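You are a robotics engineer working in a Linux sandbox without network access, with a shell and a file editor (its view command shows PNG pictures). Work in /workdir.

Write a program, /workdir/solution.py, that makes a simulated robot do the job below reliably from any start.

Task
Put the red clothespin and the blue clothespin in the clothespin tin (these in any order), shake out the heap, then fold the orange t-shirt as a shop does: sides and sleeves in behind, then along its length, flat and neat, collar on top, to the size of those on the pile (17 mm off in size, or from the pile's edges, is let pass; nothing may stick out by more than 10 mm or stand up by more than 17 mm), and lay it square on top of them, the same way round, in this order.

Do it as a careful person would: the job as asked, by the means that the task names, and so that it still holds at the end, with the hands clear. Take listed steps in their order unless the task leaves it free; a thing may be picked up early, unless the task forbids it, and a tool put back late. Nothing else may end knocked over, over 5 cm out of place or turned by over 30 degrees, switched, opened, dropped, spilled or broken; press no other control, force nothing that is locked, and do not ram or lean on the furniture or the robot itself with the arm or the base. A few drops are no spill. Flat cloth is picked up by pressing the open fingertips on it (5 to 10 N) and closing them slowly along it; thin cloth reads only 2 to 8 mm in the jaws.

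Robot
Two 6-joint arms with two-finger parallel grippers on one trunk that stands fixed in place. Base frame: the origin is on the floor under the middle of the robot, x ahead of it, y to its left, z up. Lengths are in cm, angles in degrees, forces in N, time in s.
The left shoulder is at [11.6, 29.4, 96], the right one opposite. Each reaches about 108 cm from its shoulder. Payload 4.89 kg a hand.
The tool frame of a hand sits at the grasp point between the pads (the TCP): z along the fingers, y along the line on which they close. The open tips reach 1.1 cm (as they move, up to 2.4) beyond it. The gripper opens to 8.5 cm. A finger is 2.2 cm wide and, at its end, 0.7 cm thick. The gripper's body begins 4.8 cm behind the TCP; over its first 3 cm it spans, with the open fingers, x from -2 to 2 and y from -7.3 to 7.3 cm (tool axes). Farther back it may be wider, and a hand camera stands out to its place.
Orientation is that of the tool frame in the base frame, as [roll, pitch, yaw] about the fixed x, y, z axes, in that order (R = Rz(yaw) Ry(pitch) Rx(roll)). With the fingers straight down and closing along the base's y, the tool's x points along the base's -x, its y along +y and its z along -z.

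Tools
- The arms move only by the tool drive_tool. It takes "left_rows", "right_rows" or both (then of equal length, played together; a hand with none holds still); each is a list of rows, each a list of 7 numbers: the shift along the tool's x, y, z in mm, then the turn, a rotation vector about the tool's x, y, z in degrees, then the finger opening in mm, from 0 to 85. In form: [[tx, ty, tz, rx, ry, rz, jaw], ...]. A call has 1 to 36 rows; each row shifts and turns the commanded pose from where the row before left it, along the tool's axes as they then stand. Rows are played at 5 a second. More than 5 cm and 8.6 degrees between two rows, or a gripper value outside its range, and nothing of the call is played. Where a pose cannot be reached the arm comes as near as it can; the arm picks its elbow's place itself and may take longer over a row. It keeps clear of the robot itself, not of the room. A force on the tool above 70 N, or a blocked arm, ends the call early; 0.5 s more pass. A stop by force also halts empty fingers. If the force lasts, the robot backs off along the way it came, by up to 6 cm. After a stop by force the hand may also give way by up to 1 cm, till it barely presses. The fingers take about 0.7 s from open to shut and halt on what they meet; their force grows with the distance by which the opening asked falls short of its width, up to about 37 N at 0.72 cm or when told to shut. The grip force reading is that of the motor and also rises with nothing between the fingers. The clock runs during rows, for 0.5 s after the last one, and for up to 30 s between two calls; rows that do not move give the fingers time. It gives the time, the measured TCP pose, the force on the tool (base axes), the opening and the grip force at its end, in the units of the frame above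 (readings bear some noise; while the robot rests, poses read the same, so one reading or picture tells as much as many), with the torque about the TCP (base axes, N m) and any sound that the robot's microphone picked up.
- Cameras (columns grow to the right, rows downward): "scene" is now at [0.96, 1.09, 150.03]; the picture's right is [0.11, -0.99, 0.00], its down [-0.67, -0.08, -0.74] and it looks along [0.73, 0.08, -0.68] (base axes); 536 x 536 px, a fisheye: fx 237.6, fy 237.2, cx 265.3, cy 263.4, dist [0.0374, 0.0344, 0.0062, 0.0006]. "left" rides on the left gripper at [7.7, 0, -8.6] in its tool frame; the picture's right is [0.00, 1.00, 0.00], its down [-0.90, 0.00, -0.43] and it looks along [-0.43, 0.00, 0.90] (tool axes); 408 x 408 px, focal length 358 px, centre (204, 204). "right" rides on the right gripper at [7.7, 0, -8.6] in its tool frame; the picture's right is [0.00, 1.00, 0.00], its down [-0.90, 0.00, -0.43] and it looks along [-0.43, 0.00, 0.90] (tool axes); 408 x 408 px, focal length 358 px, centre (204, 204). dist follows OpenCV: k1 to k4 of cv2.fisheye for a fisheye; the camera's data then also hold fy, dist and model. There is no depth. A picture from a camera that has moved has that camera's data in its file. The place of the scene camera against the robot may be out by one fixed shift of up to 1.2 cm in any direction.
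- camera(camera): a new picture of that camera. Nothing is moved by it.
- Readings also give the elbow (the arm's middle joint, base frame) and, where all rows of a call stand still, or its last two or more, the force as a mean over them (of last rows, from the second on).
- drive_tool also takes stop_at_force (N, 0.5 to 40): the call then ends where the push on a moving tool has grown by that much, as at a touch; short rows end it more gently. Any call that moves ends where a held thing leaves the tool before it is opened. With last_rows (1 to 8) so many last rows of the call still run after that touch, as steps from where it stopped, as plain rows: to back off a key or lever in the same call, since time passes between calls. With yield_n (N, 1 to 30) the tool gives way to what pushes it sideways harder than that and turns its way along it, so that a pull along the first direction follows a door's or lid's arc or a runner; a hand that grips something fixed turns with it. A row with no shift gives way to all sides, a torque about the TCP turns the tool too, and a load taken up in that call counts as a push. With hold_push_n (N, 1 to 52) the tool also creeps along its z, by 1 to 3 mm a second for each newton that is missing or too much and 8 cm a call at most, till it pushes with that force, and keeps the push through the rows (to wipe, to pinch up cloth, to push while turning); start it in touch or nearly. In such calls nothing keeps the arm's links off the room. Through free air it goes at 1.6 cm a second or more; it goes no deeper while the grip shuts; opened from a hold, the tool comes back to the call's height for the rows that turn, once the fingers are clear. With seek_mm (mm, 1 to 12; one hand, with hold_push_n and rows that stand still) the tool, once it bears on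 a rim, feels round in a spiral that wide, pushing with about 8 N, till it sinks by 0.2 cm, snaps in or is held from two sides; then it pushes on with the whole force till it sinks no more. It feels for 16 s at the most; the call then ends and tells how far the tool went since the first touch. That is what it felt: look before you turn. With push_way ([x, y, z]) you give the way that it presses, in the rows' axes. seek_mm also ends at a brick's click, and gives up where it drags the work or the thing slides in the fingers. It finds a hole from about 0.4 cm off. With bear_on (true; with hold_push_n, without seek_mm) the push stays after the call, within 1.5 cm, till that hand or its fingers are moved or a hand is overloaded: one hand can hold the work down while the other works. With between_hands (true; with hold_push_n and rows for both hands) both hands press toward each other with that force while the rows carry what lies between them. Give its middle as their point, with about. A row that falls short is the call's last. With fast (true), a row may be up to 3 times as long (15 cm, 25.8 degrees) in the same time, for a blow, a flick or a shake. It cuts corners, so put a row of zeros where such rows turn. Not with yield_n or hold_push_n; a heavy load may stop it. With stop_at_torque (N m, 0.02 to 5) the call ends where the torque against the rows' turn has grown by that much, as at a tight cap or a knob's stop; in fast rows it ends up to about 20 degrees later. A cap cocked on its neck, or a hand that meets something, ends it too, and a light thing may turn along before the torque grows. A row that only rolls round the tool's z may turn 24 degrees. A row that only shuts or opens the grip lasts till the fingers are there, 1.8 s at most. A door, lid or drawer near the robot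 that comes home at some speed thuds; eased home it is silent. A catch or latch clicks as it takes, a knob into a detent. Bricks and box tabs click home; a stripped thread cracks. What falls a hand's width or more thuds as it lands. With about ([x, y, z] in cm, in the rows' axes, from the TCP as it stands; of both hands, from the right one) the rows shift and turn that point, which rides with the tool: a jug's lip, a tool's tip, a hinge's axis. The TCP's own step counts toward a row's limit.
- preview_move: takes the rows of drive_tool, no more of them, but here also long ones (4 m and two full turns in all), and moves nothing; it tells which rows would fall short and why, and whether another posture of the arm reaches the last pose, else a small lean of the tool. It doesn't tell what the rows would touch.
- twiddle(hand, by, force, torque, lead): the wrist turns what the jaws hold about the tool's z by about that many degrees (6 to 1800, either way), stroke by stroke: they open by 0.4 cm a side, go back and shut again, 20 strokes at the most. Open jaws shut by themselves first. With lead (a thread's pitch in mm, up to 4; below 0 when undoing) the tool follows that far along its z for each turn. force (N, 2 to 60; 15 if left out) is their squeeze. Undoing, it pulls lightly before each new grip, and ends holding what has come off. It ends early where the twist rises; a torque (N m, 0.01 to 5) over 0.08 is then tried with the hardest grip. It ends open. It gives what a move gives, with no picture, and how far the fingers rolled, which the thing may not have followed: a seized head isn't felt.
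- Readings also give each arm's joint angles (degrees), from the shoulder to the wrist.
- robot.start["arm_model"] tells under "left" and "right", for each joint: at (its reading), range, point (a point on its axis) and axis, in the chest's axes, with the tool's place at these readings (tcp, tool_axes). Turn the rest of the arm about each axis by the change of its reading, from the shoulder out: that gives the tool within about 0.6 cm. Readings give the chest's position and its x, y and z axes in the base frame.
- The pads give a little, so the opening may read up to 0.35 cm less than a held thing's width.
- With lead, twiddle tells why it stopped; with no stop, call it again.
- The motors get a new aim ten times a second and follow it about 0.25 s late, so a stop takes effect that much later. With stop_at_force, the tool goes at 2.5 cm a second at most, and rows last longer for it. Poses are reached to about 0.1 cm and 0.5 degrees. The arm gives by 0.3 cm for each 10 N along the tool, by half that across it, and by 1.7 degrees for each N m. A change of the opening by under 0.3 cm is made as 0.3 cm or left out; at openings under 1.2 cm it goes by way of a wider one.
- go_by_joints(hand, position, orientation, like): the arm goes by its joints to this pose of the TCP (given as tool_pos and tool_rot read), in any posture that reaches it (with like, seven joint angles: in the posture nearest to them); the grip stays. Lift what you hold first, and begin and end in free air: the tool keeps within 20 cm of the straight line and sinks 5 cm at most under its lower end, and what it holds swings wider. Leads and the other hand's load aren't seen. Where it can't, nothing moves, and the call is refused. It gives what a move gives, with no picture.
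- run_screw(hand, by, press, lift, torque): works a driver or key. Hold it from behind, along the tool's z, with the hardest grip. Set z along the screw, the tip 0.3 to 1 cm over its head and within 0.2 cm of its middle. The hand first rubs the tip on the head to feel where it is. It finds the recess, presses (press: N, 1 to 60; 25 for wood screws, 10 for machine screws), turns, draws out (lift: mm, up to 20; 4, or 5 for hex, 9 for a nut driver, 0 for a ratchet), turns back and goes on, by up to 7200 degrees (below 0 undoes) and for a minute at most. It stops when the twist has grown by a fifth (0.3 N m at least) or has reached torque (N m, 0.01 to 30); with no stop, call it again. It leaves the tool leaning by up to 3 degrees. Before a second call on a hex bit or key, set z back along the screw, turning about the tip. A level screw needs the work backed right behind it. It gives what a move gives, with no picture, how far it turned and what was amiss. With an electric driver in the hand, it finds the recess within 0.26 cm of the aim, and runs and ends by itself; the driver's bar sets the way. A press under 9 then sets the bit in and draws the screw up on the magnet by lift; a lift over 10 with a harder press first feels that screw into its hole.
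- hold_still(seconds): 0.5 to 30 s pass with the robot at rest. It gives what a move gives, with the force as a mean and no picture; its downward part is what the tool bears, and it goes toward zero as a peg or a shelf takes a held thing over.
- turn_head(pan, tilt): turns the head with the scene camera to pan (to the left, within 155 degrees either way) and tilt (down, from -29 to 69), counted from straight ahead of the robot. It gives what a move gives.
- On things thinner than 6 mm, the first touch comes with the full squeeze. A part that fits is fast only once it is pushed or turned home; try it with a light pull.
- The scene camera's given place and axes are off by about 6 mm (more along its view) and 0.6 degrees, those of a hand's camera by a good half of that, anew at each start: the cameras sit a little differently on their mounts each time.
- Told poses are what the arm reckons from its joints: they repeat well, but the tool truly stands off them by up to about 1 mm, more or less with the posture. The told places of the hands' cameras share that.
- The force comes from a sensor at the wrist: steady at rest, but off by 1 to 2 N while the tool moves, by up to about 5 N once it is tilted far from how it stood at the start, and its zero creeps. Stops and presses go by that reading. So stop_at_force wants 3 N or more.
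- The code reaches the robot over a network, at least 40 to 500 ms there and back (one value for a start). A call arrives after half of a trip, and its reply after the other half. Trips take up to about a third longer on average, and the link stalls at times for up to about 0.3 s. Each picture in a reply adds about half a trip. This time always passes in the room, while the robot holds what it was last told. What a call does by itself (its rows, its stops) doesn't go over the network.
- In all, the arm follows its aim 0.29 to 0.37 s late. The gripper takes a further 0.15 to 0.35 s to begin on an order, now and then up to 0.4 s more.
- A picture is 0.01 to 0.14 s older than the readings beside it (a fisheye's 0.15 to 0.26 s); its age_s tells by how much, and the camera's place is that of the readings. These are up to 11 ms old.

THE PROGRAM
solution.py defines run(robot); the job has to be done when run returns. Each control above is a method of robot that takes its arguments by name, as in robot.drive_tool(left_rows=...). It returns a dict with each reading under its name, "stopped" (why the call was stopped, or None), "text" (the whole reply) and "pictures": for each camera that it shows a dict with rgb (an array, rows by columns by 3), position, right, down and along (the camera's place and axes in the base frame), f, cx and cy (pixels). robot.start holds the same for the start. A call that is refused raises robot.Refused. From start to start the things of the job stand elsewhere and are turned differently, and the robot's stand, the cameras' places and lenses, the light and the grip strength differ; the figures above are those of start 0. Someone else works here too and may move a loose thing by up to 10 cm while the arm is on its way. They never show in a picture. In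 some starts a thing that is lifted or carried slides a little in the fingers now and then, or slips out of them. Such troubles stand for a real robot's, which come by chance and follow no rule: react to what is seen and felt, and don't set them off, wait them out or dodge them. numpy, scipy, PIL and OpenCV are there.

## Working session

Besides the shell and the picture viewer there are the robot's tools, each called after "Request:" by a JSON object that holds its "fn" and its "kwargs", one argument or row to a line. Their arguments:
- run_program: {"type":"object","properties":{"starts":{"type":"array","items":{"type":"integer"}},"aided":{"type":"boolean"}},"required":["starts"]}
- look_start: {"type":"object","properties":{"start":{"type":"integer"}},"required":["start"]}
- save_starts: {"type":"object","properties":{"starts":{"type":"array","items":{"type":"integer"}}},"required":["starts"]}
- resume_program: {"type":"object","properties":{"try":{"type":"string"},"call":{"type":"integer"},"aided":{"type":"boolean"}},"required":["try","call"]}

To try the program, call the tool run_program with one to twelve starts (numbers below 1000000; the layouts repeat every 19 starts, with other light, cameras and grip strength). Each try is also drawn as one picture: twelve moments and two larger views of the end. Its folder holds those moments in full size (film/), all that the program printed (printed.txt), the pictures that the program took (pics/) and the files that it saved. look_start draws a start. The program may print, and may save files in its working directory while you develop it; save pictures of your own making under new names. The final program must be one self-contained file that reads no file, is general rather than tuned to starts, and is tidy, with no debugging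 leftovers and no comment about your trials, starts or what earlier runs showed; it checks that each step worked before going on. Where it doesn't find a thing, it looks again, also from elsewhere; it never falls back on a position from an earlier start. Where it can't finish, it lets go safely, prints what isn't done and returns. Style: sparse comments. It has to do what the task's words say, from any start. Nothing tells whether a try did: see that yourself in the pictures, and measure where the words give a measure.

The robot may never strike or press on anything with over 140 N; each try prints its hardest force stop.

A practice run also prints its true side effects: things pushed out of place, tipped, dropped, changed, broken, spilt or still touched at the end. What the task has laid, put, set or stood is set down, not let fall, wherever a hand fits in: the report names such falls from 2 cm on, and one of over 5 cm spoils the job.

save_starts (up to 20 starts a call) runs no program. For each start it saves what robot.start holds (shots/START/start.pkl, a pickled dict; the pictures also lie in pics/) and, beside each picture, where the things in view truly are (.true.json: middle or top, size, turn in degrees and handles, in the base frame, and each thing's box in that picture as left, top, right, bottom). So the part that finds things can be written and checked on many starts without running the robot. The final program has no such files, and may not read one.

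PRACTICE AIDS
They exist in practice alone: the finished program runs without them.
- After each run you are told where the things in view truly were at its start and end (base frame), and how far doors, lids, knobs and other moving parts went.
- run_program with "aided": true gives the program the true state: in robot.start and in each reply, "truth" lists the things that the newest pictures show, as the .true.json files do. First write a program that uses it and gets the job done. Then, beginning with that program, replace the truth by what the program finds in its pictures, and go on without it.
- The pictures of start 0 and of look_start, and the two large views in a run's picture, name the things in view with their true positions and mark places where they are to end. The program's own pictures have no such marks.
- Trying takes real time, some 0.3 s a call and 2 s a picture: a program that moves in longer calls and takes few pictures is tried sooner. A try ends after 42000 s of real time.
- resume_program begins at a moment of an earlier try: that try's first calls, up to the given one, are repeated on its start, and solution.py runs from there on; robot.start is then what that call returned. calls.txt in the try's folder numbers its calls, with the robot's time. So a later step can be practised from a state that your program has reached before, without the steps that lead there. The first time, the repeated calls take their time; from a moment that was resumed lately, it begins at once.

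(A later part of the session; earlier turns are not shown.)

```bash
cd /workdir/dev; cat src/00_core.py src/05_calib.py
```

```text
import contextlib
import copy
import itertools

import cv2
import numpy as np
from scipy import ndimage, optimize, spatial, stats
from scipy.spatial.transform import Rotation
import time, pickle  #dbg
T0 = time.time()  #dbg
V = {}  #dbg

HANDS = ("left", "right")
OTHER = {"left": "right", "right": "left"}
SIDE = {"left": 1.0, "right": -1.0}
TABLE_Z = 74.0
TABLE = (58.0, 126.0, -59.0, 59.0)
TIP = 2.4
GIVE = 0.03
UP = np.array([0.0, 0.0, 1.0])


class Trouble(Exception):
    """A step could not be carried out."""


def unit(v):
    v = np.asarray(v, float)
    return v / (np.linalg.norm(v, axis=-1, keepdims=True) + 1e-12)


def heading(v):
    return float(np.degrees(np.arctan2(v[1], v[0])))


def way(angle):
    return np.array([np.cos(np.radians(angle)), np.sin(np.radians(angle))])


def wrap(angle, period=360.0):
    return (angle + period / 2) % period - period / 2


def above(xy, height=0.0):
    return np.array([xy[0], xy[1], TABLE_Z + height])


def turn(axis, angle):
    return Rotation.from_rotvec(unit(axis) * np.radians(angle)).as_matrix()


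def fingers_down(yaw=0.0, lean=0.0, toward=None):
    """Tool axes; at yaw 0 the jaws close along y. The tips lean toward the given heading."""
    x, y = way(yaw if toward is None else toward)
    return turn([y, -x, 0], lean) @ turn(UP, yaw) @ np.diag([-1.0, 1.0, -1.0])


def attitude(rot):
    """Lean (a level rotation vector) and yaw of tool axes, in degrees."""
    lean = unit(np.cross(-UP, rot[:, 2])) * np.arccos(np.clip(-rot[2, 2], -1, 1))
    upright = Rotation.from_rotvec(-lean).as_matrix() @ rot
    return np.array([*np.degrees(lean[:2]), wrap(heading(-upright[:, 0]) + 10) - 10])


def blend(first, second, share):
    """Tool axes in between; the yaw never passes through half a turn, where the wrist ends."""
    x, y, yaw = (1 - share) * attitude(first) + share * attitude(second)
    return Rotation.from_rotvec([x, y, 0], degrees=True).as_matrix() @ fingers_down(yaw)


def angle_between(first, second):
    return np.degrees(np.arccos(np.clip((np.trace(first.T @ second) - 1) / 2, -1, 1)))


class Arm:
    """Kinematics of one arm, from the robot's own model."""

    def __init__(self, model, chest):
        self.used = [i for i, axis in enumerate(model["axis"]) if np.any(axis)]
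        self.zero = np.radians(np.array(model["at"])[self.used])
        self.limits = np.radians(np.array(model["range"])[self.used])
        self.points = np.array(model["point"])[self.used] + chest
        self.axes = unit(np.array(model["axis"])[self.used])
        self.tcp = np.array(model["tcp"]) + chest
        self.tool = Rotation.from_matrix(np.array(model["tool_axes"]).T).as_matrix()
        self.foot, self.yaw = self.points[0, :2], attitude(self.tool)[2]

    def forward(self, q):
        rot, shift, points, axes = np.eye(3), np.zeros(3), [], []
        steps = Rotation.from_rotvec(self.axes * (q - self.zero)[:, None]).as_matrix()
        for point, axis, step in zip(self.points, self.axes, steps):
            points.append(rot @ point + shift)
            axes.append(rot @ axis)
            shift = shift + rot @ (point - step @ point)
            rot = rot @ step
        return rot @ self.tcp + shift, rot @ self.tool, np.array(points), np.array(axes)

    def solve(self, tcp, rot):
        q = self.zero + np.r_[np.zeros(5), 0.7 * self.axes[5, 2] * np.radians(attitude(rot)[2] - self.yaw)]
        for _ in range(40):
            here, axes_now, points, axes = self.forward(q)
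            miss = np.r_[tcp - here, 30 * Rotation.from_matrix(rot @ axes_now.T).as_rotvec()]
            if np.abs(miss).max() < 0.05:
                return q
            jac = np.vstack([np.cross(axes, here - points).T, 30 * axes.T])
            step = np.linalg.solve(jac.T @ jac + np.eye(6), jac.T @ miss)
            q = np.clip(q + step * min(1.0, 0.35 / np.abs(step).max()), *self.limits.T)
        return None

    def balls(self, tip, rot):
        """Spheres (x, y, z, radius) that cover the arm at this pose; None if it is out of reach or meets the table."""
        q = self.solve(tip - TIP * rot[:, 2], rot)
        if q is None or q[2] < np.radians(14):
            return None
        tcp, _, (_, shoulder, elbow, wrist, bend, flange), axes = self.forward(q)
        along = rot[:, 2]
        upper = elbow + axes[1] * ((shoulder - elbow) @ axes[1])
        links = ((shoulder, upper, 6), (upper, elbow, 9), (elbow, wrist, 4.8), (wrist, bend, 6),
                 (bend + 0.3 * (bend - flange), flange, 6), (flange - 4 * along, tcp - 9 * along, 5),
                 (tcp - 9 * along, tcp + rot @ [7.7, 0, -9.5], 3.2), (tcp + rot @ [0, -4, -6], tcp + rot @ [0, 4, -6], 2.5),
                 (tcp - 5 * along, tcp, 2.5))
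        shares = np.linspace(0, 1, 9)[:, None]
        balls = np.vstack([np.c_[start + shares * (end - start), np.full(9, radius)] for start, end, radius in links])
        x, _, z, radius = balls[:-18].T
        return None if np.any((z - radius < TABLE_Z + 0.5) & (x + radius > TABLE[0])) else balls

    def reaches(self, tip, rot):
        return self.balls(tip, rot) is not None


def gap(first, second):
    """Clearance between two sets of spheres."""
    if first is None or second is None:
        return -np.inf
    return (np.linalg.norm(first[:, None, :3] - second[:, :3], axis=-1) - first[:, 3:] - second[:, 3]).min()


class Picture:
    """One camera picture with its geometry."""

    def __init__(self, data, gains=1.0):
        self.rgb = np.ascontiguousarray(np.multiply(data["rgb"], gains), np.float32)
        self.place = np.array(data["position"], float)
        self.axes = np.array([data["right"], data["down"], data["along"]], float).T
        self.focal = np.array([data["f"], data.get("fy", data["f"])], float)
        self.centre = np.array([data["cx"], data["cy"]], float) - 0.5
        self.dist = data["dist"] if data.get("model") == "fisheye" else None
        self.clear = np.ones(self.rgb.shape[:2], np.uint8)

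    def hide_fingers(self, tip, rot, opening):
        end, gap = 0.3 - 1.3 * (opening / 8.5) ** 2.8, opening / 2
        pad = ((1.4, gap - 0.4, end), (1.4, gap + 1.2, end), (1.4, gap - 0.4, -6), (1.7, gap + 2.0, end - 3), (1.9, gap + 2.2, -6))
        knuckle = ((2.2, gap + 1.0, end - 4), (2.2, gap + 3.0, end - 4), (2.2, gap + 5.0, -6.2), (2.2, gap + 1.0, -6.2))
        for side in (1, -1):
            for part in (pad, knuckle):
                corners = np.array([(x * half, side * y, z) for x in (1, -1) for half, y, z in part])
                hull = cv2.convexHull(self.project(tip + corners @ rot.T).astype(np.int32))
                cv2.fillConvexPoly(self.clear, hull, 0)

    def project(self, points):
        local = (np.asarray(points, float) - self.place) @ self.axes
        flat, depth = local[..., :2], local[..., 2:]
        if self.dist is None:
            return self.centre + self.focal * flat / np.maximum(depth, 0.5)
        radius = np.linalg.norm(flat, axis=-1, keepdims=True) + 1e-9
        angle = np.arctan2(radius, depth)
        bent = angle * (1 + sum(k * angle ** (2 * i + 2) for i, k in enumerate(self.dist)))
        return self.centre + self.focal * flat * bent / radius

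    def rays(self, pixels):
        flat = (np.asarray(pixels, float) - self.centre) / self.focal
        if self.dist is None:
            return unit(np.concatenate([flat, np.ones_like(flat[..., :1])], -1)) @ self.axes.T
        bent = np.linalg.norm(flat, axis=-1, keepdims=True) + 1e-9
        angle = bent.copy()
        for _ in range(12):
            angle = bent / (1 + sum(k * angle ** (2 * i + 2) for i, k in enumerate(self.dist)))
        return np.concatenate([flat / bent * np.sin(angle), np.cos(angle)], -1) @ self.axes.T

    def on_plane(self, pixels, height=0.0):
        rays = self.rays(pixels)
        return (self.place + rays * (TABLE_Z + height - self.place[2]) / rays[..., 2:])[..., :2]


class Grid:
    """A map of the table seen from above: rows run along -x, columns along -y."""

    def __init__(self, box=TABLE, cell=0.2):
        self.corner, self.cell = np.array([box[1], box[3]], float), cell
        self.shape = (int((box[1] - box[0]) / cell), int((box[3] - box[2]) / cell))
        self.xy = self.place(np.stack(np.indices(self.shape), -1))

    def place(self, cells):
        return self.corner - np.asarray(cells, float) * self.cell

    def cells(self, xy):
        return (self.corner - np.asarray(xy, float)) / self.cell

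    def read(self, layer, xy):
        return ndimage.map_coordinates(layer, np.moveaxis(self.cells(np.atleast_2d(xy)), -1, 0), order=1, mode="nearest")

    def view(self, picture, height=0.0):
        """The picture laid on a level plane, and where it shows that plane."""
        points = np.dstack([self.xy, np.full(self.shape, TABLE_Z + height)])
        u, v = np.moveaxis(picture.project(points).astype(np.float32), -1, 0)
        rgb = cv2.remap(picture.rgb, u, v, cv2.INTER_LINEAR, borderMode=cv2.BORDER_REPLICATE)
        return rgb, cv2.remap(picture.clear, u, v, cv2.INTER_NEAREST) > 0


def blurred(layer, radius):
    return cv2.GaussianBlur(layer, (0, 0), radius)


def tints(rgb):
    """Redness and blueness (log ratios to green), and brightness."""
    logs = np.log(np.asarray(rgb, np.float32) + 4)
    return logs[..., 0] - logs[..., 1], logs[..., 2] - logs[..., 1], np.max(rgb, -1)


def blobs(mask, least=1):
    count, labels, stats, _ = cv2.connectedComponentsWithStats(mask.astype(np.uint8))
    order = sorted(range(1, count), key=lambda i: -stats[i, cv2.CC_STAT_AREA])
    return [labels == i for i in order if stats[i, cv2.CC_STAT_AREA] >= least]


def disc(radius):
    return cv2.getStructuringElement(cv2.MORPH_ELLIPSE, (2 * int(radius) + 1,) * 2)


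def morph(mask, operation, radius):
    return cv2.morphologyEx(mask.astype(np.uint8), operation, disc(radius)) > 0


class Rig:
    """Moves the hands by fingertip poses in the base frame, and takes pictures."""

    def __init__(self, robot):
        self.robot, self.now = robot, robot.start
        chest = np.array(self.now["chest position"], float)
        model = self.now.get("arm_model") or DEV_MODEL  #dbg
        self.arms = {h: Arm(model[h], chest) for h in HANDS}  #dbg
        #rel self.arms = {h: Arm(self.now["arm_model"][h], chest) for h in HANDS}
        self.jaw = {h: min(85.0, 10 * self.width(h)) for h in HANDS}
        self.mount = {h: np.zeros(6) for h in HANDS}
        self.gains = dict.fromkeys((*HANDS, "scene"), 1.0)
        self.shots, self.truth = 0, {}  #dbg
        for h in HANDS:  #dbg
            if self.now[h + "_finger_force"] > 8: self.jaw[h] = 0.0  #dbg

    def pose(self, hand):
        rot = Rotation.from_euler("xyz", self.now[hand + "_tool_rot"], degrees=True).as_matrix()
        return np.array(self.now[hand + "_tool_pos"], float) + TIP * rot[:, 2], rot

    def tip(self, hand):
        return self.pose(hand)[0]

    def width(self, hand):
        return float(self.now[hand + "_grip_width"])

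    def force(self, hand):
        return np.array(self.now[hand + "_contact_force"], float)

    def holds(self, hand):
        return self.jaw[hand] < 4 and self.width(hand) > 0.05

    def give(self, hand):
        """How far the commanded pose lies beyond a hand that presses on the table."""
        push = self.force(hand)[2]
        pressing = push > 2 and self.tip(hand)[2] < TABLE_Z + 8
        return -UP * min(push * GIVE, 0.45) * pressing

    def play(self, tracks, **options):
        """Plays one (tip, axes, jaw) per row and hand; tells why it stopped, if it did."""
        for first in range(0, len(next(iter(tracks.values()))), 36):
            rows = {}
            for hand, track in tracks.items():
                tip, rot = self.pose(hand)
                tip = tip + self.give(hand)
                rows[hand + "_rows"] = []
                for new_tip, new_rot, jaw in track[first:first + 36]:
                    shift = rot.T @ (new_tip - tip - TIP * (new_rot[:, 2] - rot[:, 2]))
                    twist = Rotation.from_matrix(rot.T @ new_rot).as_rotvec(degrees=True)
                    rows[hand + "_rows"].append([float(v) for v in (*10 * shift, *twist, np.clip(jaw, 0, 85))])
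                    tip, rot, self.jaw[hand] = new_tip, new_rot, jaw
            self.now = self.robot.drive_tool(**rows, **options)
            for hand in tracks: self.say("  drive%d %s" % (len(rows[hand + "_rows"]), options or ""), hand)  #dbg
            if self.now["stopped"]: print("  stopped:", self.now["stopped"])  #dbg
            extra = [l for l in self.now["text"].split("\n") if l and not l.startswith(("t:", "left_", "right_", "left joints", "right joints", "chest", "head", "truth", "stopped"))]  #dbg
            if extra: print("  text:", extra)  #dbg
            if self.now["stopped"] or "out of reach" in self.now["text"]:
                return self.now["stopped"] or "out of reach"
        return None

    def tracks(self, routes, step=4.5, swing=8.3, start=None):
        """Rows through the waypoints (tip, axes, jaw) of each hand; None keeps a value."""
        last = {h: (*(start[h] if start else self.pose(h)), self.jaw[h]) for h in routes}
        tracks = {h: [] for h in routes}
        for k in range(max(len(route) for route in routes.values())):
            goal, count = {}, 1
            for hand, route in routes.items():
                given = [*(route[k] if k < len(route) else ()), None, None, None]
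                goal[hand] = [old if new is None else np.array(new, float) for old, new in zip(last[hand], given)]
                change = attitude(goal[hand][1]) - attitude(last[hand][1])
                length = np.linalg.norm(goal[hand][0] - last[hand][0]) + TIP * np.radians(np.linalg.norm(change[:2]))
                count = max(count, int(np.ceil(max(length / step, np.linalg.norm(change) / swing))))
            while True:
                shares = np.linspace(0, 1, count + 1)
                rots = {h: [blend(last[h][1], goal[h][1], u) for u in shares] for h in routes}
                if all(angle_between(a, b) <= swing for h in routes for a, b in zip(rots[h], rots[h][1:])):
                    break
                count += 1
            for hand in routes:
                tip, (new_tip, _, jaw) = last[hand][0], goal[hand]
                tracks[hand] += [(tip + u * (new_tip - tip), rot, float(jaw)) for u, rot in zip(shares[1:], rots[hand][1:])]
            last = goal
        return tracks

    def clear(self, routes, start=None, margin=3.0):
        """Whether the arms can follow the routes and keep off each other. Arms not in start don't count."""
        poses = dict(start or {h: self.pose(h) for h in HANDS})
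        balls = {h: self.arms[h].balls(*pose) for h, pose in poses.items()}
        if len(balls) == 2 and not start:
            margin = min(margin, max(gap(*balls.values()), 0.5) - 0.5)
        tracks = self.tracks(routes, 7, 18, poses)
        for row in reversed(list(zip(*tracks.values()))):
            balls.update({h: self.arms[h].balls(tip, rot) for h, (tip, rot, _) in zip(tracks, row)})
            if any(balls[h] is None for h in tracks):
                return False
            if len(balls) == 2 and all(b is not None for b in balls.values()) and gap(*balls.values()) < margin:
                return False
        return True

    def rest(self, hand):
        return above((56, 44 * SIDE[hand]), 30), fingers_down(attitude(self.pose(hand)[1])[2])

    def lifted(self, hand, tip, rot):
        """A waypoint over a pose at the table, drawn in if the arm is at full stretch."""
        inward = unit(self.arms[hand].foot - tip[:2])
        places = [above(tip[:2] + back * inward, 8) for back in (0, 1, 2, 4, 7)]
        return next((place for place in places if self.arms[hand].reaches(place + [0.5, 0, 1], rot)), places[-1]), rot

    def way_to(self, goals):
        """Routes through free air to the hands' goals; a hand without one makes way if need be."""
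        rise = {h: [self.lifted(h, *self.pose(h))] for h in HANDS if self.tip(h)[2] < TABLE_Z + 6.5}
        rest = {h: self.rest(h) for h in HANDS}
        plans = [{h: [goals[h]] for h in goals}, {h: [goals.get(h, rest[h])] for h in HANDS}]
        plans.append({h: [(tip + np.r_[9 * unit(self.arms[h].foot - tip[:2]), 0], *more), goals[h]] for h, (tip, *more) in goals.items()})
        for first in HANDS:
            plans.append({h: [goals.get(h, rest[h])] if h == first else [(), goals.get(h, ())] for h in HANDS})
            plans.append({h: [rest[h]] * (1 if h == first else 2) + [goals.get(h, ())] for h in HANDS})
        for margin in (7.0, 2.5):
            for plan in plans:
                routes = {h: rise.get(h, [()] * bool(rise)) + plan.get(h, []) for h in HANDS if h in plan or h in rise}
                if self.clear(routes, margin=margin):
                    return routes
        raise Trouble("no clear way for the arms")

    def travel(self, goals):
        """Brings the hands to their goals; arms that got in each other's way draw apart and set out again."""
        stopped = self.move(self.way_to(goals))
        if stopped and "other arm" in self.now["text"]:
            self.move({h: [(self.tip(h) + np.r_[7 * unit(self.arms[h].foot - self.tip(h)[:2] + (0, 80 * SIDE[h])), 2],)] for h in HANDS}, step=2)
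            stopped = self.move(self.way_to(goals), step=3)
        if stopped:
            raise Trouble(stopped)

    def move(self, routes, step=4.5, swing=8.3, **options):
        return self.play(self.tracks(routes, step, swing), **options)

    def go(self, hand, tip=None, rot=None, jaw=None, **options):
        return self.move({hand: [(tip, rot, jaw)]}, **options)

    def set_jaws(self, hands, openings, **options):
        rows = [[0.0] * 6 + [float(jaw)] for jaw in openings]
        self.now = self.robot.drive_tool(**{h + "_rows": rows for h in hands}, **options)
        self.jaw.update({h: float(openings[-1]) for h in hands})
        for hand in hands: self.say("  jaws %s %s" % (list(openings), options or ""), hand)  #dbg
        if self.now["stopped"]: print("  stopped:", self.now["stopped"])  #dbg

    def look(self, camera):
        reply = self.robot.camera(camera=camera)
        picture = Picture(reply["pictures"][camera], self.gains[camera])
        self.keep(camera, reply)  #dbg
        if camera in HANDS:
            picture = remounted(picture, self.mount[camera])
            picture.hide_fingers(*self.pose(camera), self.width(camera))
        return picture

    def keep(self, camera, reply):  #dbg
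        things = reply.get("truth") or []  #dbg
        things = things.get("things") if isinstance(things, dict) else things  #dbg
        fresh = {t["name"]: t for t in things}  #dbg
        self.truth.update(fresh)  #dbg
        if "mesh" in fresh: self.shots += 1; return  #dbg
        with open("shot_%03d_%s.pkl" % (self.shots, camera), "wb") as f:  #dbg
            pickle.dump({"camera": camera, "data": reply["pictures"][camera], "truth": fresh, "mount": dict(self.mount), "gains": dict(self.gains), "now": {k: v for k, v in self.now.items() if k not in ("pictures", "arm_model")}}, f)  #dbg
        t = fresh.get("orange t-shirt")  #dbg
        print("  shot", self.shots, camera, t and (t["own_corners"], t["neck"], t["lies_open"], t["top_z"]))  #dbg
        self.shots += 1  #dbg

    def say(self, tag, hand):  #dbg
        print("[%.1f|%.0f]" % (self.now["t"], time.time() - T0), tag, hand, self.tip(hand).round(2).tolist(), self.now[hand + "_tool_rot"], "F", self.now[hand + "_contact_force"], "w", self.width(hand), self.now[hand + "_finger_force"], flush=True)  #dbg


def remounted(picture, error):
    """The picture with its camera shifted and turned, in the camera's own axes."""
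    moved = copy.copy(picture)
    moved.place = picture.place + picture.axes @ error[:3]
    moved.axes = picture.axes @ Rotation.from_rotvec(error[3:]).as_matrix()
    return moved


TABLE_TINT = np.array([-0.2, -0.18])


def colour_gains(pictures):
    """Gains for red, green and blue that take out a camera's colour cast, going by the table."""
    views = [Grid(cell=0.4).view(picture) for picture in pictures]
    shades = np.stack(tints(np.vstack([blurred(rgb, 1)[seen] for rgb, seen in views]))[:2], -1)
    table = shades[np.linalg.norm(shades - np.median(shades, 0), axis=1) < 0.15]
    red, blue = TABLE_TINT - np.median(table, 0)
    return np.exp([red, 0, blue])


def table_matches(first, second):
    """Pixels of the same spots of the table's grain in two pictures."""
    grid = Grid(cell=0.1)
    maps, bare = [], np.ones(grid.shape, bool)
    for picture in (first, second):
        rgb, seen = grid.view(picture)
        red, blue, _ = tints(cv2.blur(rgb, (5, 5)))
        if not seen.any():
            return np.zeros((2, 0, 2))
        bare &= seen & morph(np.hypot(red - np.median(red[seen]), blue - np.median(blue[seen])) < 0.1, cv2.MORPH_CLOSE, 4)
        logs = np.log(rgb.mean(-1) + 4)
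        maps.append(blurred(logs, 1.2) - blurred(logs, 6))
    half, search = 20, 18
    usable = ndimage.minimum_filter(bare, 2 * half + 17, mode="constant")
    spots = []
    for r, c in np.argwhere(usable[::15, ::15]) * 15:
        far = half + search
        window = maps[1][max(r - far, 0):r + far + 1, max(c - far, 0):c + far + 1]
        if window.shape != (2 * far + 1,) * 2:
            continue
        score = cv2.matchTemplate(window, maps[0][r - half:r + half + 1, c - half:c + half + 1], cv2.TM_CCOEFF_NORMED)
        i, j = np.unravel_index(score.argmax(), score.shape)
        if score[i, j] > 0.7 and 0 < i < 2 * search and 0 < j < 2 * search:
            fine = [(a - b) / (2 * (a + b - 2 * top) - 1e-9) for a, top, b in (score[i - 1:i + 2, j], score[i, j - 1:j + 2])]
            moved = np.array([r + i - search, c + j - search]) + fine
            spots.append((first.project(above(grid.place((r, c)))), second.project(above(grid.place(moved)))))
    return np.array(spots).reshape(-1, 2, 2).swapaxes(0, 1)


def mount_error(pictures):
    """How a hand camera sits on its mount, from pictures of the table taken at several poses."""
    pairs = [(a, b, *table_matches(a, b)) for a, b in itertools.combinations(pictures, 2)]
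    usual = np.array([0.35, 0.35, 0.5, 0.006, 0.006, 0.006])

    def misses(error):
        apart = [remounted(a, error).on_plane(here) - remounted(b, error).on_plane(there) for a, b, here, there in pairs]
        return np.r_[np.vstack(apart).ravel() / 0.04, error / usual]

    fit = optimize.least_squares(misses, np.zeros(6), x_scale=usual, loss="soft_l1")
    print("calib", [len(p[2]) for p in pairs], (fit.x / usual).round(2), np.median(np.abs(fit.fun)) * 0.04)  #dbg
    return fit.x


def calibrate(rig):
    pictures = {"left": [], "right": [], "scene": [rig.look("scene")]}
    for x, height, yaw in ((72, 26, 0), (68, 14, -75), (68, 14, 75), (68, 7, 0)):
        rig.travel({h: (above((x, 8 + 20 * SIDE[h]), height), fingers_down(yaw), 85) for h in HANDS})
        for hand in HANDS:
            pictures[hand].append(rig.look(hand))
    rig.mount = {h: mount_error(pictures[h]) for h in HANDS}
    rig.gains = {camera: colour_gains(taken) for camera, taken in pictures.items()}
    print("gains", rig.gains)  #dbg
```

```bash
cd /workdir/dev; cat src/10_pins.py src/20_sight.py
```

```text
PINS = ("blue", "red")
PIN_HEIGHT = 1.5
TIN_RADIUS, TIN_HEIGHT, TIN_FLOOR = 5.5, 5.0, 0.4


def pin_patches(picture, colour, height):
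    """Places on the table of each patch of the clothespin's colour that is wholly in view, with its area."""
    grid = Grid(cell=0.1 if picture.place[2] < TABLE_Z + 30 else 0.15)
    rgb, seen = grid.view(picture, height + 0.6 * PIN_HEIGHT)
    red, blue, _ = tints(blurred(rgb, 1))
    mask = (red > 0.45) & (blue > -0.12 - 0.3 * red) if colour == "red" else (blue > 0.14) & (blue - red > 0.25)
    rim = morph(~seen, cv2.MORPH_DILATE, 2)
    patches = blobs(morph(mask & seen, cv2.MORPH_CLOSE, 0.5 / grid.cell), 2.5 / grid.cell ** 2)
    return [(grid.xy[patch], patch.sum() * grid.cell ** 2) for patch in patches if not (patch & rim).any()]


def find_pin(picture, colour, tin):
    """Middle and heading of the clothespin outside the tin, or None."""
    for points, area in pin_patches(picture, colour, 0):
        middle, sides, _ = cv2.minAreaRect(points.astype(np.float32))
        if area > 5 and 5.5 < max(sides) < 9.5 and min(sides) < 3.6 and np.linalg.norm(middle - tin) > TIN_RADIUS:
            along, mean = np.linalg.eigh(np.cov(points.T))[1][:, 1], points.mean(0)
            return mean + along * ((middle - mean) @ along), heading(along)
    return None


def pins_in(picture, tin):
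    """The middles of the clothespins that lie in the tin."""
    middles = [(colour, points.mean(0)) for colour in PINS for points, _ in pin_patches(picture, colour, TIN_FLOOR)]
    return {colour: middle for colour, middle in middles if np.linalg.norm(middle - tin) < TIN_RADIUS - 1}


def find_tin(picture):
    """Middle of the tin, from the fit of its outline, or None."""
    grid = Grid(cell=0.4)
    red, blue, light = tints(blurred(picture.rgb, 1))
    ground, seen = grid.view(picture)
    ground_red = tints(ground)[0][seen]
    if ground_red.size < 200:
        return None
    green = np.percentile(ground_red, 20)
    grey = (red > green + 0.16) & (red < green + 0.45) & (blue > -0.5) & (blue < 0.15)
    bare = (red < green + 0.16) & (blue < 0.1)
    vote = (grey.astype(np.float32) - bare) * picture.clear
    ring = np.array([way(a) for a in range(0, 360, 10)])

    def outline(middle, radius):
        points = [above(middle + radius * r, z) for r in ring for z in (0.3, TIN_HEIGHT)]
        hull = cv2.convexHull(np.round(picture.project(points) * 8).astype(np.int32))
        return cv2.fillConvexPoly(np.zeros_like(picture.clear), hull, 1, shift=3) > 0

    def score(middle):
        inside = outline(middle, TIN_RADIUS)
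        return vote[inside].sum() - 0.5 * vote[outline(middle, TIN_RADIUS + 0.6) & ~inside].sum()

    u, v = np.moveaxis(picture.project(np.dstack([grid.xy, np.full(grid.shape, TABLE_Z + TIN_HEIGHT)])).astype(np.float32), -1, 0)
    level = cv2.remap(vote, u, v, cv2.INTER_LINEAR)
    outer = disc(1.45 * TIN_RADIUS / grid.cell).astype(np.float32)
    inner = disc(TIN_RADIUS / grid.cell).astype(np.float32)
    inner = np.pad(inner, (len(outer) - len(inner)) // 2)
    match = cv2.filter2D(level, -1, inner / inner.sum() - (outer - inner) / (outer - inner).sum(), borderType=cv2.BORDER_REPLICATE)
    if match.max() < 0.6:
        return None
    middle = grid.place(np.unravel_index(match.argmax(), match.shape))
    for stride in (1.0, 1.0, 0.5, 0.5, 0.25, 0.12):
        middle = max((middle + stride * np.array([i, j]) for i in (0, -1, 1) for j in (0, -1, 1)), key=score)
    inside = outline(middle, TIN_RADIUS) & (picture.clear > 0)
    return middle if bare[inside].mean() < 0.12 else None


def search(rig, finder, name, hands=HANDS):
    """Looks over the table from one place after another until the finder sees its thing."""
    for hand in hands:
        for x, y, height in ((68, 38, 26), (80, 42, 28), (66, 22, 26), (62, 50, 24), (82, 20, 30)):
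            rig.travel({hand: (above((x, y * SIDE[hand]), height), fingers_down(), 85)})
            found = finder(rig.look(hand))
            if found is not None:
                return found
    raise Trouble(f"the {name} is not in view")


def look_into_tin(rig):
    """The tin's middle and the clothespins that lie in it, seen from close above."""
    for _ in range(3):
        tin = search(rig, find_tin, "clothespin tin")
        hand = "left" if tin[1] > 0 else "right"
        rig.travel({hand: (above(tin, 17), fingers_down(-90 * SIDE[hand]), 85)})
        picture = rig.look(hand)
        tin = find_tin(picture)
        if tin is not None:
            return tin, pins_in(picture, tin)
    raise Trouble("the clothespin tin is not where it seemed")


def pick_pin(rig, hand, colour, tin):
    """Takes the clothespin by its sides, unless it is gone; gives the pose of that grip."""
    pin, around = search(rig, lambda picture: find_pin(picture, colour, tin), colour + " clothespin"), -90 * SIDE[hand]
    for _ in range(3):
        xy, rot = pin[0], fingers_down(around + wrap(pin[1] - around, 180))
        rig.travel({hand: (above(xy, 9), rot, 32)})
        pin = find_pin(rig.look(hand), colour, tin)
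        if pin is None:
            return None
        if np.linalg.norm(pin[0] - xy) < 1.5:
            break
    xy, rot = pin[0], fingers_down(attitude(rot)[2] + wrap(pin[1] - attitude(rot)[2], 180))
    rig.go(hand, above(xy, 5.5), rot)
    if not rig.go(hand, above(xy, 0.35), step=0.5, stop_at_force=8):
        rig.set_jaws([hand], [0, 0])
    rig.go(hand, above(xy, TIN_HEIGHT + 2.5))
    return xy, rot


def put_pin_back(rig, hand, xy, rot):
    rig.move({hand: [(above(xy, 10), rot), (above(xy, 4),)]})
    rig.go(hand, above(xy, 0.4), step=0.4, stop_at_force=4)
    rig.set_jaws([hand], [32])


def set_pin_down(rig, hand, tin, others):
    """Sets the held clothespin down on the tin's floor, beside what lies there; tries anew where it meets the rim."""
    rot = fingers_down(-90 * SIDE[hand])
    beside = np.array([-1.25 if others and np.mean(others, 0)[0] > tin[0] else 1.25, 0])
    for aside in (0, 1, -1, 1.8, -1.8):
        for height in (13, 24):
            rig.go(hand, above(tin + beside, height), rot)
            seen = find_tin(rig.look(hand))
            if seen is not None:
                tin = seen
                break
        place = tin + beside + (0, aside)
        rig.move({hand: [(above(place, 9),), (above(place, TIN_HEIGHT + 1),)]})
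        if not rig.holds(hand):
            break
        rig.go(hand, above(place, TIN_FLOOR + 0.4), step=0.4, stop_at_force=4)
        if rig.tip(hand)[2] < TABLE_Z + TIN_HEIGHT - 1.6:
            rig.set_jaws([hand], [10 * rig.width(hand) + 10])
            break
    rig.go(hand, above(rig.tip(hand), 10), step=2.5)


def stow_pins(rig):
    for _ in range(9):
        tin, inside = look_into_tin(rig)
        print("TIN", tin, inside)  #dbg
        missing = [colour for colour in PINS if colour not in inside]
        if not missing:
            return
        hand = "left" if tin[1] > 0 else "right"
        origin = pick_pin(rig, hand, missing[0], tin)
        if rig.holds(hand):
            set_pin_down(rig, hand, tin, list(inside.values()))
        if rig.holds(hand):
            put_pin_back(rig, hand, *origin)
    raise Trouble(f"the {missing[0]} clothespin is not in the tin")


# Half the shirt's outline: along it from the hem, and across from its middle.
HEM, ARMPIT, CUFF_LOW, CUFF, SHOULDER, COLLAR_BASE, COLLAR = np.array(
    [(0, 16), (24.8, 16), (22.5, 19.2), (30.4, 25.7), (38.4, 14.7), (42, 7.2), (43.4, 6)])
HALF = np.array([(0, 0), HEM, ARMPIT, CUFF_LOW, CUFF, SHOULDER, COLLAR_BASE, COLLAR, (42.3, 3.5), (41.9, 0)])
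PRINT = np.array([26.7, 0.0])
PILE_HEIGHT = 4.5


def square_to(v):
    """The direction a quarter turn to the left."""
    return np.stack([-v[..., 1], v[..., 0]], -1)


def placed(points, pose):
    along = way(pose[2])
    return pose[:2] + np.asarray(points, float) @ np.array([along, square_to(along)])


def local(points, pose):
    along = way(pose[2])
    return (np.asarray(points, float) - pose[:2]) @ np.array([along, square_to(along)]).T


def resampled(loop, spacing, smooth=1):
    """Evenly spaced points of a closed line, with their outward normals."""
    loop = loop if cv2.contourArea(loop.astype(np.float32), True) > 0 else loop[::-1]
    loop = np.vstack([loop, loop[:1]])
    run = np.r_[0, np.cumsum(np.linalg.norm(np.diff(loop, axis=0), axis=1))]
    marks = np.arange(spacing / 2, run[-1], spacing)
    points = np.stack([np.interp(marks, run, values) for values in loop.T], -1)
    return points, square_to(unit(np.roll(points, smooth, 0) - np.roll(points, -smooth, 0)))


def outline_of(mask, grid):
    loop = max(cv2.findContours(mask.astype(np.uint8), cv2.RETR_EXTERNAL, cv2.CHAIN_APPROX_NONE)[0], key=len)
    edge, normal = resampled(ndimage.gaussian_filter1d(grid.place(loop[:, 0, ::-1]), 1, axis=0, mode="wrap"), 0.4, 2)
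    return edge + 0.5 * grid.cell * normal, normal


PATTERN = np.vstack([HALF, HALF[-2:0:-1] * [1, -1]])
PATTERN_AREA = cv2.contourArea(PATTERN.astype(np.float32))
SEAM, SEAM_NORMAL = resampled(PATTERN, 0.8)


def orange(rgb):
    red, blue, _ = tints(rgb)
    return (red > 0.3) & (red - blue > 0.7) & (blue < -0.1 - 0.3 * red)


class Sight:
    """The shirt's outline on a level plane: what every picture that shows a place takes for cloth."""

    grid = Grid((52, *TABLE[1:]))

    def __init__(self, pictures, height=0.3):
        grid = self.grid
        cloth, plain, shown = np.ones(grid.shape, bool), np.zeros(grid.shape, bool), np.zeros(grid.shape, bool)
        self.rgb = np.zeros((*grid.shape, 3), np.float32)  #dbg
        for picture in pictures:
            rgb, seen = grid.view(picture, height)
            self.rgb[seen] = np.where(shown[seen, None], (self.rgb[seen] + rgb[seen]) / 2, rgb[seen])  #dbg
            rgb = blurred(rgb, 0.7)
            dyed = orange(rgb) & seen
            parts = blobs(morph(dyed, cv2.MORPH_OPEN, 2), 25 / grid.cell ** 2)
            near = morph(morph(sum(parts, np.zeros(grid.shape)), cv2.MORPH_CLOSE, 22), cv2.MORPH_DILATE, 2)
            inside = morph(near, cv2.MORPH_ERODE, 3)
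            cloth &= ~seen | (near & dyed) | (inside & (tints(rgb)[0] > -0.03))
            plain |= dyed
            shown |= seen
        found = blobs(morph(cloth & shown, cv2.MORPH_OPEN, 1), 60 / grid.cell ** 2)
        if not found:
            raise Trouble("the t-shirt is not in view")
        self.mask = ndimage.binary_fill_holes(found[0])
        self.points = grid.xy[self.mask]
        self.middle, self.area = self.points.mean(0), len(self.points) * grid.cell ** 2
        self.depth = grid.cell * (ndimage.distance_transform_edt(self.mask) - ndimage.distance_transform_edt(~self.mask))
        self.ink = grid.xy[morph((self.depth > 0.7) & cloth & ~plain, cv2.MORPH_OPEN, 1)]
        self.whole = not (morph(self.mask, cv2.MORPH_DILATE, 2) & ~shown).any()
        self.edge, self.normal = outline_of(self.mask, grid)
        self.tree = spatial.cKDTree(np.c_[self.edge, 2 * self.normal])

    def misfit(self, pose):
        """For each point of the pattern's outline, how far the nearest edge of like direction is, and which."""
        return self.tree.query(np.c_[placed(SEAM, pose), 2 * placed(SEAM_NORMAL, pose * [0, 0, 1])])

    def refined(self, pose):
        for reach in (3, 2, 2, 1.5, 1.2, 1, 1, 1):
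            distance, nearest = self.misfit(pose)
            points, normal = placed(SEAM, pose), self.normal[nearest]
            weight = np.exp(-0.5 * (distance / reach) ** 2)[:, None]
            rows = weight * np.c_[normal, np.radians((square_to(points - pose[:2]) * normal).sum(1))]
            misses = weight[:, 0] * ((self.edge[nearest] - points) * normal).sum(1)
            pose = pose + np.linalg.solve(rows.T @ rows + 0.02 * np.eye(3), rows.T @ misses)
        return pose

    def beyond(self, pose):
        """The area of cloth that lies outside the pattern."""
        corners = np.round(self.grid.cells(placed(PATTERN, pose))[:, ::-1]).astype(np.int32)
        rest = cv2.polylines(cv2.fillPoly(self.mask.astype(np.uint8), [corners], 0), [corners], True, 0, 10)
        return rest.sum() * self.grid.cell ** 2

    def fits(self):
        """Poses (hem's middle, heading to the collar) at which the pattern follows the edge, best first."""
        guesses = []
        for angle in range(0, 360, 6):
            spin = np.array([0, 0, angle])
            i, j = np.nonzero(self.normal[::2] @ placed(SEAM_NORMAL, spin).T > 0.96)
            shifts = self.edge[::2][i] - placed(SEAM, spin)[j] - self.middle
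            votes = ndimage.gaussian_filter(np.histogram2d(*shifts.T, 100, [(-50, 50)] * 2)[0], 1)
            peaks = np.argwhere((votes == ndimage.maximum_filter(votes, 7)) & (votes > 0.8 * votes.max()))
            guesses += [(votes[tuple(peak)], np.r_[self.middle + peak - 49.5, angle]) for peak in peaks]
        scored = []
        for _, pose in sorted(guesses, key=lambda guess: -guess[0])[:30]:
            pose = self.refined(pose)
            if all(np.abs(placed(PATTERN, pose) - placed(PATTERN, other)).max() > 3 for _, other in scored):
                scored.append((0.8 * np.exp(-self.misfit(pose)[0] ** 2).sum() - 0.1 * self.beyond(pose), pose))
        return sorted(scored, key=lambda fit: -fit[0])


def extent(edge, angle):
    """The rectangle round an outline: its pose (middle of the near end, heading), length and width."""
    points = local(edge, np.array([0, 0, angle]))
    low, high = points.min(0), points.max(0)
    return np.r_[placed((low[0], (low[1] + high[1]) / 2), np.array([0, 0, angle])), angle], *(high - low)


def side_line(edge, pose, side, start, end):
    """Slope and offset of the straight line along one side of an outline, in the pose's axes."""
    along, across = local(edge, pose).T
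    chosen = (along > start) & (along < end) & (side * across > 3)
    if chosen.sum() < 8:
        raise Trouble("the cloth has no straight side")
    return stats.siegelslopes(across[chosen], along[chosen])[:2]


def squared(edge, angle):
    """The rectangle round a folded shirt that runs with its two sides."""
    pose, length, _ = extent(edge, angle)
    slope = np.mean([side_line(edge, pose, side, 0.12 * length, 0.8 * length)[0] for side in (1, -1)])
    return extent(edge, angle + np.degrees(np.arctan(slope)))


def hump(pictures, sight, levels):
    """How far the cloth's highest part stands over the rest, by the level at which two pictures of its grain agree."""
    grid, scores = Grid(np.repeat(sight.middle, 2) + (-14, 14, -14, 14), 0.14), []
    for level in levels:
        greys = [np.log(grid.view(picture, level)[0].sum(-1) + 10) for picture in pictures]
        grains = [blurred(grey, 0.8) - blurred(grey, 3) for grey in greys]
        scores.append(blurred(np.prod([grain / np.sqrt(blurred(grain ** 2, 3) + 1e-5) for grain in grains], 0), 7))
    plain = morph(orange(blurred(grid.view(pictures[0], levels.mean())[0], 1)), cv2.MORPH_ERODE, 7)
    heights = levels[np.argmax(scores, 0)][plain & (sight.grid.read(sight.depth, grid.xy) > 1.8) & (np.max(scores, 0) > 0.4)]
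    print("HUMP", len(heights), len(heights) and (np.percentile(heights, [5, 50, 90, 98, 100]) - 5).round(1))  #dbg
    return np.ptp(np.percentile(heights, (15, 98))) if len(heights) > 1000 else 0.0


def find_pile(picture):
    """The top shirt of the pile: its pose (middle of the fold, heading to the collar), length and width, or None."""
    grid = Grid()
    rgb, seen = grid.view(picture, PILE_HEIGHT - 1.1)
    red, blue, _ = tints(blurred(rgb, 0.7))
    found = blobs(morph((blue - red > 0.42) & (blue > 0.05) & seen, cv2.MORPH_CLOSE, 2), 150 / grid.cell ** 2)
    if not found:
        return None
    edge = outline_of(ndimage.binary_fill_holes(found[0]), grid)[0]
    _, sides, angle = cv2.minAreaRect(edge.astype(np.float32))
    ends = [squared(edge, wrap(angle + 90 * (sides[0] < sides[1]) + half)) for half in (0, 180)]

    def notch(end):
        along, across = local(edge, end[0]).T
        return end[1] - along[np.abs(across) < 1.5].max()

    return max(ends, key=notch)
```

```bash
cd /workdir/dev; cat src/30_hands.py src/70_run.py; cat e6.py
```

```text
MAX_YAW = 150.0
PINCH_FORCE = 5.5
STRETCH = 2.0
LEAN_STEPS = sorted((10.0 * np.array(step) for step in itertools.product(range(-9, 10), repeat=2)), key=np.linalg.norm)


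def both(value):
    return dict.fromkeys(HANDS, value)


def heel(rot):
    """From the lowest edge of the fingertips to their middle."""
    return 1.1 * rot[:, 0] * np.clip(rot[2, 0] / 0.15, -1, 1)


def underside(rot, opening):
    """How far the lowest edge of the open fingertips lies under their middle."""
    return 1.1 * abs(rot[2, 0]) + abs(rot[2, 1]) * (opening / 20 + 0.7)


def yaw_of(rot):
    return attitude(rot)[2]


def lean_of(rot):
    """The way in which the tips lean, as long as the lean in degrees."""
    return unit(rot[:2, 2]) * np.degrees(np.arccos(np.clip(-rot[2, 2], -1, 1)))


class Hands(Rig):
    """What the hands can do with cloth."""

    def leaning(self, hand, tip, yaw, least=0):
        """A waypoint at this yaw that leans outward just enough to reach the place."""
        arm = self.arms[hand]
        for lean in range(least, 76, 5):
            rot = fingers_down(np.clip(yaw, -MAX_YAW + 15, MAX_YAW - 15), lean, heading(tip[:2] - arm.foot))
            if arm.reaches(tip + [1.5, 0, 1], rot):
                break
        return tip, rot

    def survey(self, middle=(78, 10), height=46, level=0.3):
        """The shirt as both hand cameras see it, from either side."""
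        x = min(middle[0], 70 + 0.7 * (46 - height))
        y = np.clip(middle[1], -10, 22)
        self.travel({h: (*self.leaning(h, above((x, y + SIDE[h] * max(0.45 * height, 15)), height), -90 * SIDE[h]), 85) for h in HANDS})
        sight = Sight([self.look(h) for h in HANDS], level)
        show(self, sight)  #dbg
        return sight

    def pinch_poses(self, hand, xy, closing, yaw=0.0, care=0.6):
        """Poses with both fingertips level on the place, each with its cost.

        The best is upright, near the given yaw, and closes along the given heading; `care` weighs that last wish.
        """
        arm, choices = self.arms[hand], []
        out = xy - arm.foot
        for off in range(-180, 180, 15):
            turned = wrap(closing - 90 + off + 10) - 10
            for lean in range(-48, 49, 8):
                if abs(turned) <= (MAX_YAW if care < 1 else 182) and np.linalg.norm(out) < 94 + 0.45 * lean * (way(turned) @ unit(out)):
                    cost = 0.7 * abs(lean) + care * abs(wrap(off, 180)) + 0.3 * max(abs(turned - yaw) - 45, 0)
                    choices.append((cost, turned, lean))
        for cost, turned, lean in sorted(choices):
            rot = fingers_down(turned, lean)
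            tip = above(xy) + heel(rot)
            balls = arm.balls(tip, rot)
            if balls is not None and arm.reaches(tip + 7 * UP, rot):
                yield cost, (tip, rot), balls

    def pinch_plans(self, grips):
        """Poses for the grips at which the arms keep off each other, best first."""
        choices = [list(itertools.islice(self.pinch_poses(h, *grip), 60 if len(grips) > 1 else 1)) for h, grip in grips.items()]
        for chosen in sorted(itertools.product(*choices), key=lambda pair: sum(c[0] for c in pair)):
            if len(chosen) == 1 or gap(chosen[0][2], chosen[1][2]) > 4:
                yield {h: c[1] for h, c in zip(grips, chosen)}

    def plan_pinch(self, grips):
        return next(self.pinch_plans(grips), None)

    def leans(self, hand, tip, yaw, wanted):
        """Poses at a place that the arm reaches, the nearest to the wanted lean of the tips first."""
        arm = self.arms[hand]
        for off in LEAN_STEPS:
            lean = np.linalg.norm(wanted + off)
            rot = fingers_down(yaw, lean, heading(wanted + off)) if lean < 67 else None
            if rot is not None and np.linalg.norm(tip[:2] - 26 * rot[:2, 2] - arm.foot) < 95:
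                balls = arm.balls(tip, rot)
                if balls is not None and arm.reaches(tip + [0.4, 0, 1], rot):
                    yield off @ off, (tip, rot), balls

    def plan_pair(self, wishes):
        """Poses of both hands as near to their wishes (place, yaw, lean) as the arms allow, or None."""
        for count in (2, 25):
            choices = [list(itertools.islice(self.leans(h, *wishes[h]), count)) for h in HANDS]
            for left, right in sorted(itertools.product(*choices), key=lambda pair: pair[0][0] + pair[1][0]):
                if gap(left[2], right[2]) > 4.5:
                    return {"left": left[1], "right": right[1]}
        return None

    def plan_route(self, poses, wishes):
        """Clear routes from the poses through a row of wishes for each hand, or None."""
        routes = {h: [] for h in HANDS}
        for pair in zip(wishes["left"], wishes["right"]):
            found = self.plan_pair(dict(zip(HANDS, pair)))
            if found is None:
                return None
            for hand in HANDS:
                routes[hand].append(found[hand])
        return routes if self.clear(routes, poses, 2.5) else None

    def pressed(self, hand, force):
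        """Where to command a hand that touches the table so that it presses with this force."""
        return self.tip(hand) + self.give(hand) + UP * np.clip((self.force(hand)[2] - force) * GIVE, -0.35, 0.6)

    def stroke(self, places, openings, still=both((0, 0)), thickness=0):
        """Runs the jaws through the openings, one a row; the finger that lies toward `still` stays in place.

        The slight sway keeps the rows from waiting for the fingers.
        """
        tracks = {}
        for hand, tip in places.items():
            rot = self.pose(hand)[1]
            follow = np.r_[rot[:2, 1] * np.clip(2 * rot[:2, 1] @ still[hand], -1, 1), -abs(rot[2, 1])] / 20
            before = np.maximum([self.jaw[hand], *openings], thickness)
            tracks[hand] = [(tip + 0.04 * (-1) ** i * rot[:, 0] + (before[0] - before[i]) * follow, rot, jaw)
                            for i, jaw in enumerate(openings)]
        self.play(tracks)

    def hover(self, poses, opening):
        """Brings the hands over their places; a hand that has none, and holds nothing, makes way."""
        goals = {h: (*self.lifted(h, *pose), opening) for h, pose in poses.items()}
        if not any(self.holds(h) for h in HANDS):
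            self.travel({h: goals.get(h, self.rest(h)) for h in HANDS})
        elif self.move({h: [goal] for h, goal in goals.items()}):
            raise Trouble("the arms are in each other's way")

    def close_on_cloth(self, hands, opening, lift=False, **how):
        openings = [*np.arange(opening, 12, -5.5), 0, 0, 0]
        self.stroke({h: self.pressed(h, PINCH_FORCE) for h in hands}, openings, **how)
        if lift:
            self.move({h: [(self.tip(h) + z * UP,) for z in (0.5, 1.8, 4.5)] for h in hands})

    def pinch(self, poses, opening, deeper, least=0.05, **how):
        """Presses the open fingertips on the cloth and closes them along it; a hand that gets too little tries deeper in."""
        self.hover(poses, opening)
        for heights in ((4.2,), (3, 3, 3), (3, 3, 3)):
            self.move({h: [(tip + z * UP, rot, opening) for z in (*heights, 1.5, 0.4, 0)] for h, (tip, rot) in poses.items()})
            if V.get("peek"): [self.look(h) for h in poses]  #dbg
            self.close_on_cloth(poses, opening, **how)
            if V.get("peek"): [self.look(h) for h in poses]  #dbg
            poses = {h: (tip + np.r_[deeper[h], 0], rot) for h, (tip, rot) in poses.items() if self.width(h) <= least}
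            if not poses:
                return
            print("MISSED", list(poses))  #dbg
            opening += 4
        if not all(self.holds(h) for h in poses):
            raise Trouble("the cloth is not in the fingers")

    def let_go(self, hands):
        self.stroke({h: self.tip(h) for h in hands}, (26, 26))

    def brush_off(self, outward):
        """Lets go just over the table and leaves along it, which brushes out what the fingers had gathered."""
        routes = {}
        for hand in HANDS:
            tip, rot = self.pose(hand)
            last = self.leaning(hand, above(tip[:2] + 6 * outward, 4), yaw_of(rot))[1]
            level = max(underside(rot, 26), underside(last, 26)) + 0.3
            routes[hand] = [(above(tip[:2] + run * outward, level), rot, 26) for run in (0.1, 0.2, 0.3, 0.5)]
            routes[hand] += [(above(tip[:2] + run * outward, level + rise), last) for run, rise in ((5.5, 0), (6, 3))]
        self.move(routes, step=1.6)

    def rub(self, poses, opening, shifts):
        """Presses the open fingertips on the cloth and slides them, and the cloth under them."""
        self.hover(poses, opening)
        self.move({h: [(tip + z * UP, rot) for z in (4.2, 1.5, 0.4, 0)] for h, (tip, rot) in poses.items()})
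        starts = {h: self.pressed(h, PINCH_FORCE - 1 if shifts[h].any() else PINCH_FORCE + 2) for h in poses}
        ends = {h: starts[h] + np.r_[shifts[h], 0] for h in poses}
        self.move({h: [(starts[h],), (ends[h],), (ends[h] + 2.4 * UP,)] for h in poses}, step=1.2)

    def carry(self, routes, **options):
        """Moves what the hands hold, and makes sure that they still do."""
        stopped = self.move(routes, **options)
        if not all(self.holds(h) for h in routes):
            raise Trouble("the cloth slipped from the fingers")
        if stopped and "stop_at_force" not in options:
            raise Trouble(stopped)

    def pull_taut(self):
        """Draws the hands apart until the cloth is straight between them; gives their distance."""
        line = self.tip("left") - self.tip("right")
        room = (56 - np.linalg.norm(line)) / 2
        self.carry({h: [(self.tip(h) + SIDE[h] * room * unit(line),)] for h in HANDS}, step=0.5, stop_at_force=3)
        return np.linalg.norm(self.tip("left") - self.tip("right")) - STRETCH

    def shake(self, places):
        swings = [np.array([-3.0, 0, -2.0]) * k for k in (0, 2, 2, 0, 0, 2, 2, 0, 0)]
        self.play({h: [(tip + swing, self.pose(h)[1], 0) for swing in swings] for h, tip in places.items()}, fast=True)
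        if not all(self.holds(h) for h in places):
            raise Trouble("the cloth slipped from the fingers")


def show(rig, sight, pose=None, marks=(), text=""):  #dbg
    im = np.clip(sight.rgb, 0, 255).astype(np.uint8); px = lambda xy: np.round(sight.grid.cells(np.asarray(xy)[..., :2])[..., ::-1]).astype(np.int32)  #dbg
    if pose is not None:  #dbg
        for p, d in zip(px(placed(SEAM, pose)), sight.misfit(pose)[0]): cv2.circle(im, tuple(map(int, p)), 1, (0, 255, 0) if d < 1 else (255, 0, 255), -1)  #dbg
    for xy, closing, *_ in marks: cv2.polylines(im, [px([xy + 1.4 * way(closing), xy - 1.4 * way(closing)])], 0, (0, 255, 255), 2)  #dbg
    cv2.putText(im, "%.0fs A%.0f %s" % (rig.now["t"], sight.area, text), (130, 75), 0, 0.55, (255, 255, 0), 1)  #dbg
    cv2.imwrite("top_%03d.png" % rig.shots, im[55:, 20:420, ::-1] if sight.middle[1] > -8 else im[55:, 190:, ::-1]); print("SIGHT", rig.shots, round(sight.area), sight.whole, text, flush=True)  #dbg


PATIENCE = 1200.0


def time_left(hands, spare=0):
    if time.time() - T0 > V.get("retry_wall", 1e9): return False  #dbg
    return hands.now["t"] < PATIENCE - spare


def fold_and_stack(hands):
    """Shakes the t-shirt out, folds it and lays it on the pile; begins anew where a step goes wrong."""
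    for attempts_left in range(7, -1, -1):
        home, size = see_pile(hands)
        try:
            angle = fold_sides(hands, *shake_out(hands), size[1])
            return stack(hands, *fold_length(hands, angle, *(size - SAG)), home, size)
        except (Trouble, hands.robot.Refused) as trouble:
            if not attempts_left or not time_left(hands):
                raise
            print("Beginning the t-shirt anew:", trouble)
            lay_down(hands)


def run(robot):
    hands = Hands(robot)
    undone = ["putting the clothespins in the tin", "folding the t-shirt onto the pile"]
    try:
        calibrate(hands)
        for step in (stow_pins, fold_and_stack):
            step(hands)
            undone.pop(0)
    except (Trouble, robot.Refused) as trouble:
        print(f"Not done: {' and '.join(undone)} ({trouble})")
    with contextlib.suppress(Trouble, robot.Refused):
        lay_down(hands)
        hands.travel({h: (*hands.rest(h), 85) for h in HANDS})


def after(h, pile, size):
    if V.pop("cleartest", 0):
        V["wall"] = min(V["wall"], time.time() - T0 + 1500); V["retry_wall"] = time.time() - T0 + 1200
        return "clear test"


whole_job = run


def experiment(robot, k):
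    V.update(dict(wall=8000, retry_wall=8000, after=after, cleartest=k % 4 == 0)); print(V)
    whole_job(robot)
```

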